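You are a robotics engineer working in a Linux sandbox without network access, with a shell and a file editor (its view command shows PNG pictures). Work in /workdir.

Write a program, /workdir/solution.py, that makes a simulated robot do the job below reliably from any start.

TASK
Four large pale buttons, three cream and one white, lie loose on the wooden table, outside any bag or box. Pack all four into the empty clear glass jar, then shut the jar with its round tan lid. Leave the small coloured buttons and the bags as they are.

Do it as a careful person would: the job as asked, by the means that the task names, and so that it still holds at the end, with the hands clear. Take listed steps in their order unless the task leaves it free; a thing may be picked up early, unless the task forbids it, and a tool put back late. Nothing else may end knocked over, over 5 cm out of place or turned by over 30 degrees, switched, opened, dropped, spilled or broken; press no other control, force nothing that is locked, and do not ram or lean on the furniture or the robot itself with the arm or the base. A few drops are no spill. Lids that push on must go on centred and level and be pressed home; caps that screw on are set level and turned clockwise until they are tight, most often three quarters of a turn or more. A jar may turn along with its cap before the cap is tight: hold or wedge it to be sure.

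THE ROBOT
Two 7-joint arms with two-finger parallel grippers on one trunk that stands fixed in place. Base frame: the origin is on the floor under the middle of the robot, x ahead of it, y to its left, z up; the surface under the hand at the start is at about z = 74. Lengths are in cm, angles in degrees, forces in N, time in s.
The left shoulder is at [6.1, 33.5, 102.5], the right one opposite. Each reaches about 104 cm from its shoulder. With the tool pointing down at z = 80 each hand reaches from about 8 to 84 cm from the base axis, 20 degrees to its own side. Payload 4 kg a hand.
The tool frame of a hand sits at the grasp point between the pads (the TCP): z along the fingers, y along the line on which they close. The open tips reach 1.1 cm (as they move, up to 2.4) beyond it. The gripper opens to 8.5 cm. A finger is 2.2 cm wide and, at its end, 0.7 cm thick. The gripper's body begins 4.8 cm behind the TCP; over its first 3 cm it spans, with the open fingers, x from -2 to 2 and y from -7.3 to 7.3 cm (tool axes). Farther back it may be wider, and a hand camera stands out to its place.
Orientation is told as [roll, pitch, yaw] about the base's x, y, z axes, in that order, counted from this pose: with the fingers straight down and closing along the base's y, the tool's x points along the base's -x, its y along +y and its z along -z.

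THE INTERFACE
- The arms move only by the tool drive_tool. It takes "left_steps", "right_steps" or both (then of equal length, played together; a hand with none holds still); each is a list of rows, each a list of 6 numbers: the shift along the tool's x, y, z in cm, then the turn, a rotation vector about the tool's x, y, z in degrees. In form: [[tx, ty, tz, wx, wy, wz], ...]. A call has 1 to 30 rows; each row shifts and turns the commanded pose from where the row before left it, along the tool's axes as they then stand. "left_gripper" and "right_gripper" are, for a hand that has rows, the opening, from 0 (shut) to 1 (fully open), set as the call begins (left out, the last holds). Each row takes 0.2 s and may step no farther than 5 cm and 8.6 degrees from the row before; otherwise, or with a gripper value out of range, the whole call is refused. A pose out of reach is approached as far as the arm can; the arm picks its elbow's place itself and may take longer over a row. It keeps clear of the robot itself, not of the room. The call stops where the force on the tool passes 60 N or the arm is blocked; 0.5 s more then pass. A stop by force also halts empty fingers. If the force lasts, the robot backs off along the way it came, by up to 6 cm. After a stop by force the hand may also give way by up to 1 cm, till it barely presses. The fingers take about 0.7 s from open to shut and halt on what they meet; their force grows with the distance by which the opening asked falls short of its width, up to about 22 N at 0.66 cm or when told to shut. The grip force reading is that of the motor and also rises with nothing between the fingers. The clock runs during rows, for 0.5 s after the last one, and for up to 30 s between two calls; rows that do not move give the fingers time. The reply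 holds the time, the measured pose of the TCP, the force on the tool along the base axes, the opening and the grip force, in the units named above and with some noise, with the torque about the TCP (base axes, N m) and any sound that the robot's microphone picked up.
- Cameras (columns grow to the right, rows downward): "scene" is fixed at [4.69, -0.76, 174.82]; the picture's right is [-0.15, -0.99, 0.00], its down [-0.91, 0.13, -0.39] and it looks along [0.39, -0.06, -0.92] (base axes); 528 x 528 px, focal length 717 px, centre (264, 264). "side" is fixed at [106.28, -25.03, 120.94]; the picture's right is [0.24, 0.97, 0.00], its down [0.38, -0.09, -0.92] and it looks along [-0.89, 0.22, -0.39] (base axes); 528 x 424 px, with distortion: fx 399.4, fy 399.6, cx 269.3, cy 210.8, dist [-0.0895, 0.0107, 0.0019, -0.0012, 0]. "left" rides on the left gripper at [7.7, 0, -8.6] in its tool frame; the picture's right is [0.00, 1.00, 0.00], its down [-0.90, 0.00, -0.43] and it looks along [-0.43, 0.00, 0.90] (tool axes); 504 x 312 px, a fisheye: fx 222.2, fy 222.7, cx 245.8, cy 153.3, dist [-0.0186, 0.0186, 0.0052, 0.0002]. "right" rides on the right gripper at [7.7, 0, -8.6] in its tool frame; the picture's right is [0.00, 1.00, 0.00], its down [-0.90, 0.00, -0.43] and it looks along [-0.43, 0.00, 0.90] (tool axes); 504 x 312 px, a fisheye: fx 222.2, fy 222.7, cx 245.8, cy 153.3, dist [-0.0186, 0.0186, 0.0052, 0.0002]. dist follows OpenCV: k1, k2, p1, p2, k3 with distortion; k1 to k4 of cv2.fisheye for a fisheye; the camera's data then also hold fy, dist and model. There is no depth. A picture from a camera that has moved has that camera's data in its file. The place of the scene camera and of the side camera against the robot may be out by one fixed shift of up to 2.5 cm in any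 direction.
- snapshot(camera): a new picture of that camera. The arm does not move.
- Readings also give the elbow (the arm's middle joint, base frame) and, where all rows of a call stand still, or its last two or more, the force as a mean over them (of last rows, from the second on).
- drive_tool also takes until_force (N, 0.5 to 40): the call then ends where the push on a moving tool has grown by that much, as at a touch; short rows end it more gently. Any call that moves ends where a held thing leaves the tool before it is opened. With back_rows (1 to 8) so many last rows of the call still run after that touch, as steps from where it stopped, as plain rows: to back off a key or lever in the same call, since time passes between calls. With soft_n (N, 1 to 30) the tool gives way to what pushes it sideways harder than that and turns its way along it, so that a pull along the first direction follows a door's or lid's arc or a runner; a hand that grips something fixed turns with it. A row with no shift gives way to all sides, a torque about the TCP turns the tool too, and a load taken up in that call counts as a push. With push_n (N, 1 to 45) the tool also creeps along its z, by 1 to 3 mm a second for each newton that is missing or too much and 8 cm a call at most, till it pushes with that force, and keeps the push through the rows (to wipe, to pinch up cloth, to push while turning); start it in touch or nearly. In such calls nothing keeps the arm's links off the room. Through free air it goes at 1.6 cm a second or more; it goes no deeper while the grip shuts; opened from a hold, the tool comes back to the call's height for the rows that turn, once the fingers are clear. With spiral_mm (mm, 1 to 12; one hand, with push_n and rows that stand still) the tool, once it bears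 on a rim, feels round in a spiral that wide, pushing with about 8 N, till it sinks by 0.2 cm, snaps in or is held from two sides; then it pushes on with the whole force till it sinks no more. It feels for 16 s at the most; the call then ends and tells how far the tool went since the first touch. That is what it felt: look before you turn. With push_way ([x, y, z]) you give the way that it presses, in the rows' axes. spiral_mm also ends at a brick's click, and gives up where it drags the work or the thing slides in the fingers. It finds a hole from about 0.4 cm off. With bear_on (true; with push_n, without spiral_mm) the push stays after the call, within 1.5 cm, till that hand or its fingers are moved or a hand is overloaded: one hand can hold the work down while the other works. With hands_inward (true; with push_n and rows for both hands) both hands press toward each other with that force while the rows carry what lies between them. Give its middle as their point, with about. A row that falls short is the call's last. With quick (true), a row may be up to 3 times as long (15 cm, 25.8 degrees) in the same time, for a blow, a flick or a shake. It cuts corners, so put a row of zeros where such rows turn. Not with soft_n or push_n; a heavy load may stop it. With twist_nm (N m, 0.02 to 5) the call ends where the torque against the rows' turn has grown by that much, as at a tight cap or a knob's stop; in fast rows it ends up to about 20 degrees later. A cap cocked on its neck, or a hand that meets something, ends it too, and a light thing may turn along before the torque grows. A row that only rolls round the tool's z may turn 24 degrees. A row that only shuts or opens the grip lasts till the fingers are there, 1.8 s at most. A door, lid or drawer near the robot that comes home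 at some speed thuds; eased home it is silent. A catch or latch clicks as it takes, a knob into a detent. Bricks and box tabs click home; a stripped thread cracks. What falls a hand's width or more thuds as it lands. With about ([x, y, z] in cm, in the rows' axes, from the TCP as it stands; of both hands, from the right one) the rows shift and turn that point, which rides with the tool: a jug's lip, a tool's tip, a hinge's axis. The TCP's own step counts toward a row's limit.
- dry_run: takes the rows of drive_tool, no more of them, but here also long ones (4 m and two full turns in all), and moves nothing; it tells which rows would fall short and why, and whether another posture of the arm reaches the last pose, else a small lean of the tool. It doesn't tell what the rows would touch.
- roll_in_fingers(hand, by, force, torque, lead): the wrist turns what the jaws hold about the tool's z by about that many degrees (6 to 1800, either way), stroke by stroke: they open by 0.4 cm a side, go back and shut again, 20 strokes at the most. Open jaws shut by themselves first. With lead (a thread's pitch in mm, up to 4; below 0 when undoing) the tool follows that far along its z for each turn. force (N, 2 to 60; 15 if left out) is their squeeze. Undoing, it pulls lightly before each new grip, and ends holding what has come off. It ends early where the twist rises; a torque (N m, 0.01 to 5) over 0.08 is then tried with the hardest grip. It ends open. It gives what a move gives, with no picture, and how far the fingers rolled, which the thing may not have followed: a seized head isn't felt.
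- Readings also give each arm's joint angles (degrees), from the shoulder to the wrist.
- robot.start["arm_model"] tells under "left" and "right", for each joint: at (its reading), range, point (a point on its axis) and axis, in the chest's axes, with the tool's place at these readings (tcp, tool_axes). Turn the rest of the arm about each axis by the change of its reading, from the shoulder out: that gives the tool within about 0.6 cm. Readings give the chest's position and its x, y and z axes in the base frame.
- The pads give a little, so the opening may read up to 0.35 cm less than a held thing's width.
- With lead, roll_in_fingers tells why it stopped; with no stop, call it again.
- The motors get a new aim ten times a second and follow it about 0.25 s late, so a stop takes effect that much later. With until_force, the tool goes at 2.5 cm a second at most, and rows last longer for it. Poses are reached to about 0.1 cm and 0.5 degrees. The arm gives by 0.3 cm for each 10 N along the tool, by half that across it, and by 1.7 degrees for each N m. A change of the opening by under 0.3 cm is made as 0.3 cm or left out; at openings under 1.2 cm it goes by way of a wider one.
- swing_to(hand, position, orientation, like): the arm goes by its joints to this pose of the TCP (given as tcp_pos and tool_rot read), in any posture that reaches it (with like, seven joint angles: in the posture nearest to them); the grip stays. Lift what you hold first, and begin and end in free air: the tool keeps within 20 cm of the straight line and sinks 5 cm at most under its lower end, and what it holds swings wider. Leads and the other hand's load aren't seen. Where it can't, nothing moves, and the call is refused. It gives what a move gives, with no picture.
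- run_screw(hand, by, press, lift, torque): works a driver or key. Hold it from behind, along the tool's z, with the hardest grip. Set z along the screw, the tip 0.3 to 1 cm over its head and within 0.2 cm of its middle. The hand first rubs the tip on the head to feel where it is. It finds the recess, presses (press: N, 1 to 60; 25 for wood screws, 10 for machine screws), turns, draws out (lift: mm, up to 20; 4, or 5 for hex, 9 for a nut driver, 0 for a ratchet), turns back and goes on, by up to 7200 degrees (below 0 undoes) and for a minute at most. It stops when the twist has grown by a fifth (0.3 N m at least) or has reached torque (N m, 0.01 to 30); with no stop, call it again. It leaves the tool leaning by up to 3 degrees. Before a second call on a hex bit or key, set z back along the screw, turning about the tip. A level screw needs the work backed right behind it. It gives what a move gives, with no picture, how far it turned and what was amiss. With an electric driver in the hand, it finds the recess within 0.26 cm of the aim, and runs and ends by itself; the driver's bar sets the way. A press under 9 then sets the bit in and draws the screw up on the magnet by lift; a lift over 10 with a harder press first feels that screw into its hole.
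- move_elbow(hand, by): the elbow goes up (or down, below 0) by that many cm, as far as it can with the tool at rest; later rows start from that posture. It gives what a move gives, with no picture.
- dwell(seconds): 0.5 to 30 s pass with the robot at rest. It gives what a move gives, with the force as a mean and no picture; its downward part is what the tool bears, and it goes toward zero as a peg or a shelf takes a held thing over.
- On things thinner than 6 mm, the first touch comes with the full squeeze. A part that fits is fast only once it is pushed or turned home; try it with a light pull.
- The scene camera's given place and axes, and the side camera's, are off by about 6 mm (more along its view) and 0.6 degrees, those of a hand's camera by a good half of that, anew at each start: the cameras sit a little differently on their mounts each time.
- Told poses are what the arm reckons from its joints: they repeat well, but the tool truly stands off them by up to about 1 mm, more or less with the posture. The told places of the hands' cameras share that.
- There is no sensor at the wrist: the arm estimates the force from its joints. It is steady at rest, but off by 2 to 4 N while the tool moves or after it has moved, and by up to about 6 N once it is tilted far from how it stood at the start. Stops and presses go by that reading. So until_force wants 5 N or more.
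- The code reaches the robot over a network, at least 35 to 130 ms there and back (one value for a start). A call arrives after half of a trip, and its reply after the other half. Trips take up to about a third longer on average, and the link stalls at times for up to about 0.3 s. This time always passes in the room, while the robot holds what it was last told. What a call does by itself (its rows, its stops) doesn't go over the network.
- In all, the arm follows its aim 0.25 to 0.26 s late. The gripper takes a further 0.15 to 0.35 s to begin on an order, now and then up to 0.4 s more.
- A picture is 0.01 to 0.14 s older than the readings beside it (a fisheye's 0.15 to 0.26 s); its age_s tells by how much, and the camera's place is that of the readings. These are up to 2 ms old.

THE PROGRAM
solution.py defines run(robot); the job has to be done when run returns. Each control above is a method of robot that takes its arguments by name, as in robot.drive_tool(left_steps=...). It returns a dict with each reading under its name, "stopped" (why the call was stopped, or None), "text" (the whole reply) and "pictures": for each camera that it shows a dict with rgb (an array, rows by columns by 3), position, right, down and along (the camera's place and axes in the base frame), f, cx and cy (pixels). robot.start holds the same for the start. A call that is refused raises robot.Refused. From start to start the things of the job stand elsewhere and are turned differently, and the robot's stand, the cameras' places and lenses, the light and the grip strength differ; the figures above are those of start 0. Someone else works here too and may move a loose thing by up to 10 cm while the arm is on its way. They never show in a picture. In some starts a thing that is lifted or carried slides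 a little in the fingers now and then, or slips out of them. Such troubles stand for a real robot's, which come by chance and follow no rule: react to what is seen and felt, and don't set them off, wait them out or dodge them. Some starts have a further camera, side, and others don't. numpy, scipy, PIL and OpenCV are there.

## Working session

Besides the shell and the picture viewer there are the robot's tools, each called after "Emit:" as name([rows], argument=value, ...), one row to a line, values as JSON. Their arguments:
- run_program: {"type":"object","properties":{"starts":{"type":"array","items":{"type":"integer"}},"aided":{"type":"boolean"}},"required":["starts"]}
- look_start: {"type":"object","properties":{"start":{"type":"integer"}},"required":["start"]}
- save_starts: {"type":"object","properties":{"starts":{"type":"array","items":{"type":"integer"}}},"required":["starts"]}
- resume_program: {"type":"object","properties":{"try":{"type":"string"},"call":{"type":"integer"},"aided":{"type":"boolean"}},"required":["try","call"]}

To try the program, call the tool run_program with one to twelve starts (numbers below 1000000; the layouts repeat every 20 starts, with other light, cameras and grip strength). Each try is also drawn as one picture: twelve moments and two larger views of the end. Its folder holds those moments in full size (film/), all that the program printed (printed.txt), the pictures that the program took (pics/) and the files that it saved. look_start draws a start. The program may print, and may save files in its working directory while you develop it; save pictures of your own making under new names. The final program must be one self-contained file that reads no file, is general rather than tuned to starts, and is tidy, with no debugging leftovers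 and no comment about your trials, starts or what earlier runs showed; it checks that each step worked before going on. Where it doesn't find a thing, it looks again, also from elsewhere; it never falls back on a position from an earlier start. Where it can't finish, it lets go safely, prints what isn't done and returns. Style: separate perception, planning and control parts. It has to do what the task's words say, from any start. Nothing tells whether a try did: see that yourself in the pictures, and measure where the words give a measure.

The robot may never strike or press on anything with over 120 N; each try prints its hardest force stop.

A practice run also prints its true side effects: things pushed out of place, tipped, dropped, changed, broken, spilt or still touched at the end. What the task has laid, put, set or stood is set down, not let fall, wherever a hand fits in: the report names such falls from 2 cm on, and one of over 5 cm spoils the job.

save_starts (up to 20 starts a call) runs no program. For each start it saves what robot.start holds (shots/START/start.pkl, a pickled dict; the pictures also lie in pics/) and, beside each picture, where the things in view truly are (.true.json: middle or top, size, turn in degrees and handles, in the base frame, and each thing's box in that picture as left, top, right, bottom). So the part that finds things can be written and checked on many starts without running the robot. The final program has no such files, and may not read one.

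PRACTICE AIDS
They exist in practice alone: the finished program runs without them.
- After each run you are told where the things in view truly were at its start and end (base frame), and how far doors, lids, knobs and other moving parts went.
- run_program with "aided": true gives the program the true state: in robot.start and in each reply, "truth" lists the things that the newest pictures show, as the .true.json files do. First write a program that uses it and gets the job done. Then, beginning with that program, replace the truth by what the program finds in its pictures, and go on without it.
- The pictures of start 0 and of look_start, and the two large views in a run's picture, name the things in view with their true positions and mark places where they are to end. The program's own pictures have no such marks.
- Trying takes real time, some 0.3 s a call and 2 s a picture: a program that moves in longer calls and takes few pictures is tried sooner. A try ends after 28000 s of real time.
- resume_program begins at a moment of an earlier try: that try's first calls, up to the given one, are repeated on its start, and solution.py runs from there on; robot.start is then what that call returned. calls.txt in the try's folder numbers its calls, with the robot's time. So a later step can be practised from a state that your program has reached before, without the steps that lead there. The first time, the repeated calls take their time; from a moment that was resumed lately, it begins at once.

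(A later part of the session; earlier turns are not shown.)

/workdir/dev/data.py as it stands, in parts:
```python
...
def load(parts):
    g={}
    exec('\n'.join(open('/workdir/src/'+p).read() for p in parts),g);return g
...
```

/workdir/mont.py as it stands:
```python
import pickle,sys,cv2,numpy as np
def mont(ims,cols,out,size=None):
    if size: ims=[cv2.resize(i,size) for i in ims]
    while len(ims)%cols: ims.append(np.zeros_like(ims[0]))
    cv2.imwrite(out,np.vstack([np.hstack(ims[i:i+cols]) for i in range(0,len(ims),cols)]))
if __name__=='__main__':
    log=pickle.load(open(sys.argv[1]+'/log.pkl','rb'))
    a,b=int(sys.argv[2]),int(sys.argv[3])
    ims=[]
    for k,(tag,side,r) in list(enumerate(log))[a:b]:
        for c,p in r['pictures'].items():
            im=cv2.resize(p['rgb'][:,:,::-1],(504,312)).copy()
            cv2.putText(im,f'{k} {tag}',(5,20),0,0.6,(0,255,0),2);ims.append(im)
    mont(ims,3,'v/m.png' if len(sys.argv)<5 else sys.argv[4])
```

View /workdir/v/m.png

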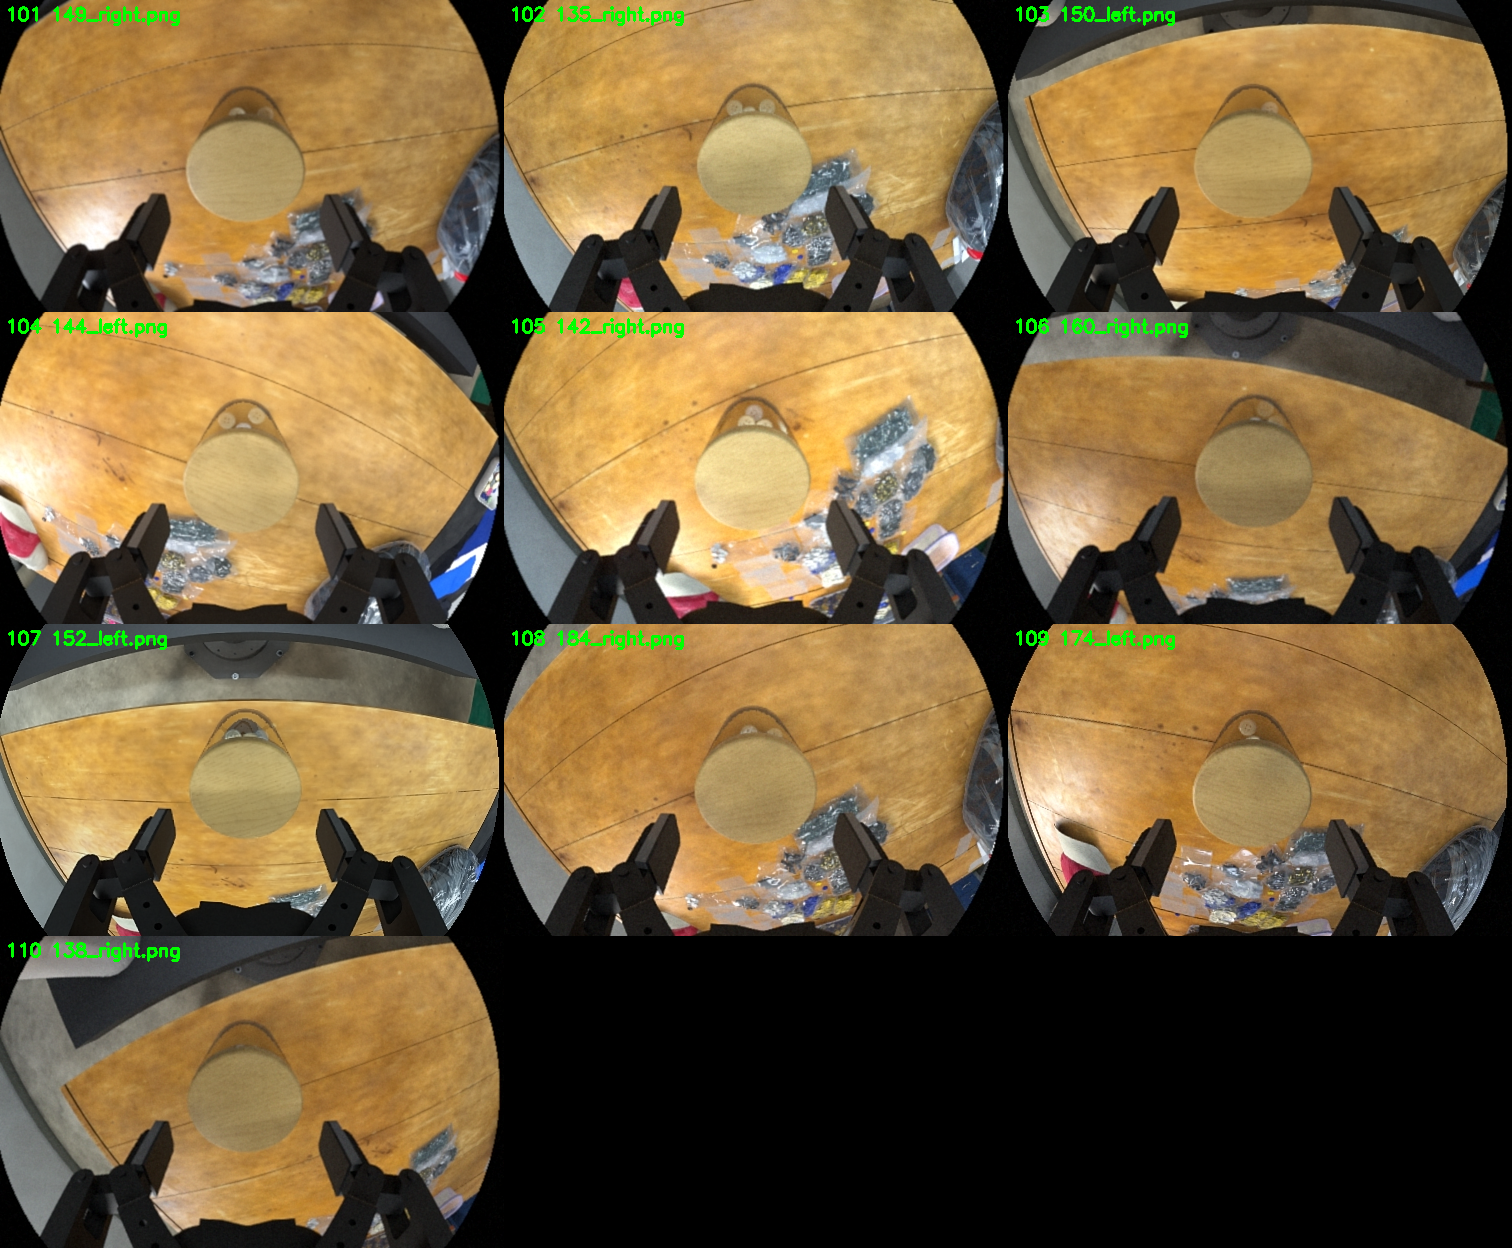

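Emit:
run_program(starts=[111,112,113,114,115,116,117,118,119,120], aided=false)

```text
start 111: the program ran to its end; ended at 209 s after 118 calls; force stops 0; side effects: none; picture: runs/028_start111/film.png
truly, at the start (base frame, cm): large button middle [59.9, -21.0, 74.2], turned 137.0 degrees; glass storage jar middle [35.3, 8.1, 80.6], turned -130.0 degrees; large button middle [33.5, -8.4, 74.2], turned -172.0 degrees; large button middle [47.4, -5.9, 74.2], turned 72.0 degrees; large button middle [27.0, 15.5, 74.2], turned -43.0 degrees; lid middle [45.0, -23.0, 75.0], turned 90.0 degrees
truly, at the end (base frame, cm): large button middle [35.9, 10.6, 74.6], turned 1.0 degrees; glass storage jar middle [35.3, 8.2, 80.6], turned -130.0 degrees; large button middle [35.2, 8.5, 74.6], turned -166.0 degrees; large button middle [35.2, 8.3, 75.0], turned 68.0 degrees; large button middle [34.9, 7.3, 75.3], turned -65.0 degrees; sack of offcuts middle [71.0, 52.8, 85.4], turned 90.0 degrees; large button middle [35.9, 71.3, 75.3], turned 136.0 degrees; large button middle [36.3, 71.1, 75.0], turned 123.0 degrees; large button middle [36.6, 70.6, 74.6], turned 163.0 degrees; button middle [38.1, 72.0, 74.9], turned 93.0 degrees; large button middle [33.6, 70.6, 75.0], turned 143.0 degrees; large button middle [33.5, 70.4, 74.6], turned 130.0 degrees; large button middle [30.1, 69.6, 74.6], turned 104.0 degrees; large button middle [36.4, 73.9, 75.3], turned 134.0 degrees; button middle [29.9, 70.2, 74.9], turned 120.0 degrees; button middle [34.1, 72.5, 74.6], turned 176.0 degrees
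The buttons are in the jar and its lid is pressed home.

start 112: the program ran to its end; ended at 214 s after 131 calls; force stops 0; side effects: none; picture: runs/028_start112/film.png
truly, at the start (base frame, cm): large button middle [64.7, -12.0, 74.2], turned -85.0 degrees; glass storage jar middle [41.7, -11.6, 80.6], turned -67.0 degrees; large button middle [44.4, -32.8, 74.2], turned 132.0 degrees; large button middle [48.7, -1.7, 74.2], turned -120.0 degrees; large button middle [36.9, 34.5, 74.2], turned -151.0 degrees; lid middle [45.0, -23.0, 75.0], turned 90.0 degrees
truly, at the end (base frame, cm): large button middle [42.4, -8.5, 75.5], turned 0.0 degrees; glass storage jar middle [41.7, -11.6, 80.6], turned -67.0 degrees; large button middle [41.6, -11.8, 74.6], turned 125.0 degrees; large button middle [41.8, -11.3, 75.0], turned -128.0 degrees; large button middle [43.8, -10.4, 74.6], turned -156.0 degrees; sack of offcuts middle [71.0, 52.8, 85.4], turned 90.0 degrees; large button middle [36.4, 73.9, 75.3], turned 134.0 degrees; large button middle [34.1, 73.5, 74.9], turned 161.0 degrees; large button middle [32.1, 73.5, 75.3], turned 153.0 degrees; large button middle [34.3, 74.9, 75.3], turned 133.0 degrees; sorting tray middle [34.0, 74.5, 75.2], turned 90.0 degrees; large button middle [30.5, 75.6, 75.3], turned 91.0 degrees; lid middle [41.7, -11.6, 87.4], turned 87.0 degrees
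The buttons are in the jar and its lid is pressed home.

start 113: the program ran to its end; ended at 252 s after 150 calls; force stops 0; side effects: none; picture: runs/028_start113/film.png
truly, at the start (base frame, cm): large button middle [53.8, -19.4, 74.2], turned 153.0 degrees; glass storage jar middle [28.8, -20.8, 80.6], turned -144.0 degrees; large button middle [27.5, 13.4, 74.2], turned 8.0 degrees; large button middle [42.2, 2.9, 74.2], turned 147.0 degrees; large button middle [40.3, 30.6, 74.2], turned -67.0 degrees; bag of safety pins middle [60.6, 15.5, 74.7], turned 90.0 degrees; bag of white labels middle [62.9, 16.2, 75.1], turned 90.0 degrees; bag of black cord ends middle [66.5, 7.1, 74.7], turned 90.0 degrees; lid middle [40.0, -18.0, 75.0], turned 90.0 degrees; bag of brass rings middle [69.3, 13.7, 74.8], turned 90.0 degrees; bag of olive buttons middle [68.2, 22.1, 74.7], turned 90.0 degrees; bag of trouser hooks middle [70.4, 10.6, 75.0], turned 90.0 degrees; bag of slate buttons middle [69.2, 18.7, 75.0], turned 90.0 degrees; bag of black buttons middle [69.5, 2.2, 74.4], turned 90.0 degrees; zip bag middle [72.0, 1.7, 74.7]
truly, at the end (base frame, cm): large button middle [28.7, -20.8, 74.6], turned 145.0 degrees; glass storage jar middle [28.8, -20.8, 80.6], turned -144.0 degrees; large button middle [28.7, -21.0, 75.0], turned 17.0 degrees; large button middle [28.5, -20.7, 75.3], turned -4.0 degrees; large button middle [31.2, -20.9, 74.6], turned -66.0 degrees; sack of offcuts middle [66.0, 57.8, 85.4], turned 90.0 degrees; lid middle [28.8, -20.7, 87.5], turned 95.0 degrees; large button middle [31.6, 75.6, 74.6], turned 163.0 degrees; large button middle [31.0, 76.3, 75.3], turned 136.0 degrees; large button middle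 [31.3, 76.1, 75.0], turned 123.0 degrees; button middle [33.1, 77.0, 74.9], turned 93.0 degrees; large button middle [28.6, 75.5, 75.0], turned 143.0 degrees
A button slipped out of the fingers.
The buttons are in the jar and its lid is pressed home.

start 114: the program ran to its end; ended at 234 s after 128 calls; force stops 0; side effects: none; picture: runs/028_start114/film.png
truly, at the start (base frame, cm): large button middle [75.3, -26.5, 74.2], turned -120.0 degrees; glass storage jar middle [61.9, 4.7, 80.6], turned 67.0 degrees; large button middle [51.8, 9.3, 74.2], turned -174.0 degrees; large button middle [40.2, 16.3, 74.2], turned 94.0 degrees; large button middle [40.0, 31.0, 74.2], turned -126.0 degrees; lid middle [55.0, -23.0, 75.0], turned 90.0 degrees
truly, at the end (base frame, cm): large button middle [60.4, 4.7, 74.6], turned -137.0 degrees; glass storage jar middle [61.9, 4.7, 80.6], turned 66.0 degrees; large button middle [62.8, 5.4, 74.8], turned 94.0 degrees; large button middle [61.6, 6.5, 74.6], turned -86.0 degrees; large button middle [62.3, 3.4, 74.6], turned -163.0 degrees; large button middle [45.9, 71.4, 75.3], turned 136.0 degrees; button middle [48.1, 72.0, 74.9], turned 93.0 degrees; large button middle [46.4, 73.9, 75.3], turned 134.0 degrees; sorting tray middle [44.0, 74.5, 75.2], turned 90.0 degrees; button middle [48.1, 74.6, 74.6], turned 163.0 degrees; button middle [48.1, 76.7, 74.6], turned 162.0 degrees
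The buttons are in the jar and its lid is pressed home.

start 115: the program ran to its end; ended at 206 s after 122 calls; force stops 0; side effects: none; picture: runs/028_start115/film.png
truly, at the start (base frame, cm): large button middle [52.9, -16.1, 74.2], turned -43.0 degrees; glass storage jar middle [41.5, 18.8, 80.6], turned -165.0 degrees; large button middle [48.8, -15.6, 74.2], turned 40.0 degrees; large button middle [50.3, 28.9, 74.2], turned -154.0 degrees; large button middle [31.0, 16.7, 74.2], turned 12.0 degrees; lid middle [40.0, -13.0, 75.0], turned 90.0 degrees; zip bag middle [71.5, -0.5, 74.3]; bag of a few white buttons middle [73.1, -8.4, 74.3], turned 90.0 degrees
truly, at the end (base frame, cm): large button middle [40.8, 16.9, 74.6], turned -58.0 degrees; glass storage jar middle [41.5, 18.8, 80.6], turned -165.0 degrees; large button middle [41.3, 18.9, 74.6], turned 49.0 degrees; large button middle [41.3, 18.9, 75.3], turned -151.0 degrees; large button middle [41.4, 18.8, 75.0], turned 4.0 degrees; lid middle [41.5, 18.8, 87.4], turned 92.0 degrees; sack of offcuts middle [66.0, 62.8, 85.4], turned 90.0 degrees
The buttons are in the jar and its lid is pressed home.

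start 116: the program ran to its end; ended at 212 s after 124 calls; force stops 0; side effects: none; picture: runs/028_start116/film.png
truly, at the start (base frame, cm): large button middle [66.4, -30.2, 74.2], turned -147.0 degrees; glass storage jar middle [38.0, 1.1, 80.6], turned 125.0 degrees; large button middle [52.7, -19.8, 74.2], turned 77.0 degrees; large button middle [41.7, 15.7, 74.2], turned -117.0 degrees; large button middle [48.3, 33.1, 74.2], turned -154.0 degrees; lid middle [40.0, -23.0, 75.0], turned 90.0 degrees; bag of safety pins middle [60.6, 10.6, 74.7], turned 90.0 degrees; bag of white labels middle [62.9, 11.3, 75.1], turned 90.0 degrees; bag of olive buttons middle [68.2, 17.2, 74.7], turned 90.0 degrees
truly, at the end (base frame, cm): large button middle [35.8, 0.4, 74.6], turned -176.0 degrees; glass storage jar middle [38.0, 1.2, 80.6], turned 125.0 degrees; large button middle [38.4, 1.2, 74.6], turned 74.0 degrees; large button middle [38.2, 1.2, 75.0], turned -126.0 degrees; large button middle [36.3, 3.1, 74.6], turned 101.0 degrees; sack of offcuts middle [66.0, 52.8, 85.4], turned 90.0 degrees; sorting tray middle [29.0, 74.5, 75.2], turned 90.0 degrees
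The buttons are in the jar and its lid is pressed home.

start 117: the program ran to its end; ended at 343 s after 204 calls; force stops 0; side effects: none; picture: runs/028_start117/film.png
truly, at the start (base frame, cm): large button middle [75.0, -34.9, 74.2], turned 140.0 degrees; glass storage jar middle [57.6, 8.7, 80.6], turned 60.0 degrees; large button middle [32.3, -34.5, 74.2], turned 134.0 degrees; large button middle [48.5, 0.1, 74.2], turned -69.0 degrees; large button middle [33.7, 24.4, 74.2], turned -86.0 degrees
truly, at the end (base frame, cm): large button middle [59.6, 4.3, 74.8], turned 141.0 degrees; glass storage jar middle [59.1, 3.7, 80.6], turned 64.0 degrees; large button middle [58.7, 1.2, 74.8], turned 132.0 degrees; large button middle [57.0, 4.7, 75.5], turned 2.0 degrees; large button middle [58.6, 3.0, 74.6], turned -83.0 degrees; button middle [39.8, 63.7, 74.9], turned 164.0 degrees; large button middle [41.0, 66.3, 75.3], turned 136.0 degrees; large button middle [41.3, 66.1, 75.0], turned 123.0 degrees; large button middle [38.6, 65.5, 75.0], turned 143.0 degrees; large button middle [41.6, 65.6, 74.6], turned 163.0 degrees; large button middle [38.5, 65.4, 74.6], turned 130.0 degrees; button middle [43.1, 67.0, 74.9], turned 93.0 degrees; button middle [34.9, 65.2, 74.9], turned 120.0 degrees; large button middle [35.2, 64.5, 74.6], turned 104.0 degrees; large button middle [41.4, 68.9, 75.3], turned 134.0 degrees; button middle [39.1, 67.5, 74.6], turned 176.0 degrees
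A button that slipped over the jar is nowhere on the table; it is taken to lie among the others.
The buttons are in the jar and its lid is pressed home.

start 118: the program ran to its end; ended at 198 s after 124 calls; force stops 0; side effects: none; picture: runs/028_start118/film.png
truly, at the start (base frame, cm): large button middle [61.6, -15.7, 74.2], turned -101.0 degrees; glass storage jar middle [39.8, -7.5, 80.6], turned 158.0 degrees; large button middle [54.5, -15.1, 74.2], turned 146.0 degrees; large button middle [45.4, 26.6, 74.2], turned -93.0 degrees; large button middle [55.9, 7.3, 74.2], turned -37.0 degrees; lid middle [45.0, -23.0, 75.0], turned 90.0 degrees; bag of safety pins middle [65.6, 10.5, 74.7], turned 90.0 degrees; bag of white labels middle [67.9, 11.2, 75.1], turned 90.0 degrees
truly, at the end (base frame, cm): large button middle [38.9, -8.3, 74.6], turned -101.0 degrees; glass storage jar middle [39.8, -7.5, 80.6], turned 158.0 degrees; large button middle [41.6, -6.1, 74.6], turned 87.0 degrees; large button middle [39.1, -6.3, 74.9], turned -87.0 degrees; large button middle [40.1, -5.0, 74.8], turned -20.0 degrees; sack of offcuts middle [71.0, 52.8, 85.4], turned 90.0 degrees
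The buttons are in the jar and its lid is pressed home.

start 119: the program ran to its end; ended at 213 s after 128 calls; force stops 0; side effects: none; picture: runs/028_start119/film.png
truly, at the start (base frame, cm): large button middle [62.4, -25.0, 74.2], turned 27.0 degrees; glass storage jar middle [41.1, 0.9, 80.6], turned 132.0 degrees; large button middle [55.0, -15.3, 74.2], turned 100.0 degrees; large button middle [57.9, 27.7, 74.2], turned 41.0 degrees; large button middle [36.0, 29.4, 74.2], turned 129.0 degrees; lid middle [45.0, -18.0, 75.0], turned 90.0 degrees
truly, at the end (base frame, cm): large button middle [41.0, 0.8, 75.0], turned 27.0 degrees; glass storage jar middle [41.1, 0.9, 80.6], turned 132.0 degrees; large button middle [41.2, 0.9, 74.6], turned -140.0 degrees; large button middle [40.9, 0.5, 75.3], turned 58.0 degrees; large button middle [41.1, 3.3, 74.6], turned 135.0 degrees; sack of offcuts middle [71.0, 57.8, 85.4], turned 90.0 degrees
The buttons are in the jar and its lid is pressed home.

start 120: the program ran to its end; ended at 209 s after 126 calls; force stops 0; side effects: none; picture: runs/028_start120/film.png
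truly, at the start (base frame, cm): large button middle [58.7, -20.2, 74.2], turned 89.0 degrees; glass storage jar middle [24.8, 4.7, 80.6], turned 65.0 degrees; large button middle [27.1, -3.9, 74.2], turned -175.0 degrees; large button middle [48.0, 8.8, 74.2], turned -97.0 degrees; large button middle [39.1, -3.9, 74.2], turned -152.0 degrees; lid middle [40.0, -23.0, 75.0], turned 90.0 degrees
truly, at the end (base frame, cm): large button middle [23.3, 5.3, 74.6], turned 7.0 degrees; glass storage jar middle [24.8, 4.7, 80.6], turned 65.0 degrees; large button middle [25.3, 3.3, 75.0], turned -117.0 degrees; large button middle [26.8, 2.9, 74.6], turned 164.0 degrees; large button middle [25.1, 4.3, 74.6], turned -151.0 degrees; sack of offcuts middle [66.0, 52.8, 85.4], turned 90.0 degrees; sorting tray middle [29.0, 74.5, 75.2], turned 90.0 degrees
The buttons are in the jar and its lid is pressed home.
```

```bash
cd /workdir && python - <<'E'
import cv2,glob,sys,json
sys.path.insert(0,'/workdir')
from mont import mont
ims=[]
for s in range(111,121):
    fs=sorted(glob.glob(f'/workdir/runs/028_start{s}/pics/*.png'))
    im=cv2.imread(fs[-1]).copy()
    im=cv2.resize(im,(504,312))
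    cv2.putText(im,f"{s} {fs[-1].split('/')[-1]}",(5,20),0,0.6,(0,255,0),2); ims.append(im)
mont(ims,3,'/workdir/v/m.png')
for f in sorted(glob.glob('runs/028_start117/pics/*.json')):
    d=json.load(open(f)); print(f.split('/')[-1], [round(x,1) for x in d['position']], end=' | ')
E
```

```text
000_left.json [27.9, 12.2, 126.0] | 000_right.json [21.2, -59.0, 120.5] | 000_scene.json [35.7, -28.2, 188.3] | 000_side.json [136.6, -17.9, 131.2] | 008_left.json [22.4, 16.9, 116.8] | 010_left.json [37.3, 15.3, 116.7] | 013_left.json [52.4, 14.3, 116.8] | 017_right.json [22.4, -16.9, 116.5] | 019_right.json [37.3, -15.2, 116.5] | 021_right.json [52.4, -14.3, 116.5] | 025_right.json [56.7, 9.6, 101.3] | 027_right.json [57.5, 6.8, 101.3] | 029_right.json [58.1, 5.0, 101.3] | 032_right.json [41.0, 1.6, 101.2] | 035_right.json [41.0, 1.5, 87.9] | 043_right.json [57.8, 4.5, 101.3] | 047_right.json [52.9, 7.9, 94.4] | 052_right.json [57.8, 4.5, 101.2] | 058_left.json [26.8, 20.4, 101.3] | 061_left.json [27.0, 20.2, 88.0] | 071_left.json [57.6, 3.0, 101.5] | 075_left.json [52.3, -0.1, 94.5] | 079_left.json [57.4, 3.0, 101.3] | 085_right.json [25.1, -31.9, 101.3] | 088_right.json [25.1, -31.8, 87.9] | 098_right.json [57.8, 4.6, 101.3] | 101_right.json [52.9, 8.0, 94.5] | 106_right.json [57.8, 4.5, 101.3] | 108_right.json [70.2, -29.3, 101.2] | 111_right.json [70.3, -29.0, 87.9] | 120_right.json [58.1, 5.0, 101.4] | 123_right.json [54.7, 9.9, 94.4] | 128_right.json [58.2, 5.0, 101.2] | 131_right.json [22.6, -16.9, 116.6] | 133_right.json [37.5, -15.1, 116.6] | 135_right.json [52.5, -14.3, 116.7] | 139_left.json [22.4, 16.7, 116.7] | 141_left.json [37.3, 15.2, 116.5] | 143_left.json [52.3, 14.3, 116.7] | 146_left.json [34.4, 30.9, 116.7] | 148_left.json [52.0, 30.8, 116.6] | 150_left.json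 [68.6, 28.6, 116.7] | 152_left.json [64.8, 10.1, 116.8] | 156_right.json [34.7, -30.9, 116.6] | 158_right.json [52.2, -30.6, 116.5] | 160_right.json [68.7, -28.6, 116.6] | 162_right.json [63.6, -10.5, 116.5] | 164_right.json [27.3, -1.3, 116.7] | 166_right.json [47.5, -2.7, 116.5] | 169_right.json [66.4, -3.6, 116.6] | 171_right.json [69.6, -28.3, 116.6] | 173_right.json [43.5, -28.0, 116.6] | 176_left.json [27.3, 1.1, 116.7] | 179_left.json [47.4, 2.7, 116.8] | 181_left.json [66.2, 3.7, 116.8] | 183_left.json [69.4, 28.4, 116.8] | 185_left.json [43.3, 27.9, 116.7] | 189_left.json [22.4, 16.8, 116.7] | 191_left.json [37.3, 15.2, 116.7] | 193_left.json [52.2, 14.3, 116.6] | 196_right.json [22.6, -16.7, 116.5] | 198_right.json [37.5, -15.1, 116.5] | 200_right.json [52.5, -14.2, 116.7] | 204_right.json [44.5, -23.1, 101.3] | 206_right.json [44.4, -22.8, 87.7] | 216_right.json [58.1, 4.8, 101.2] | 224_right.json [53.4, 9.4, 96.7] | 228_right.json [51.7, 5.5, 101.3] | 
```

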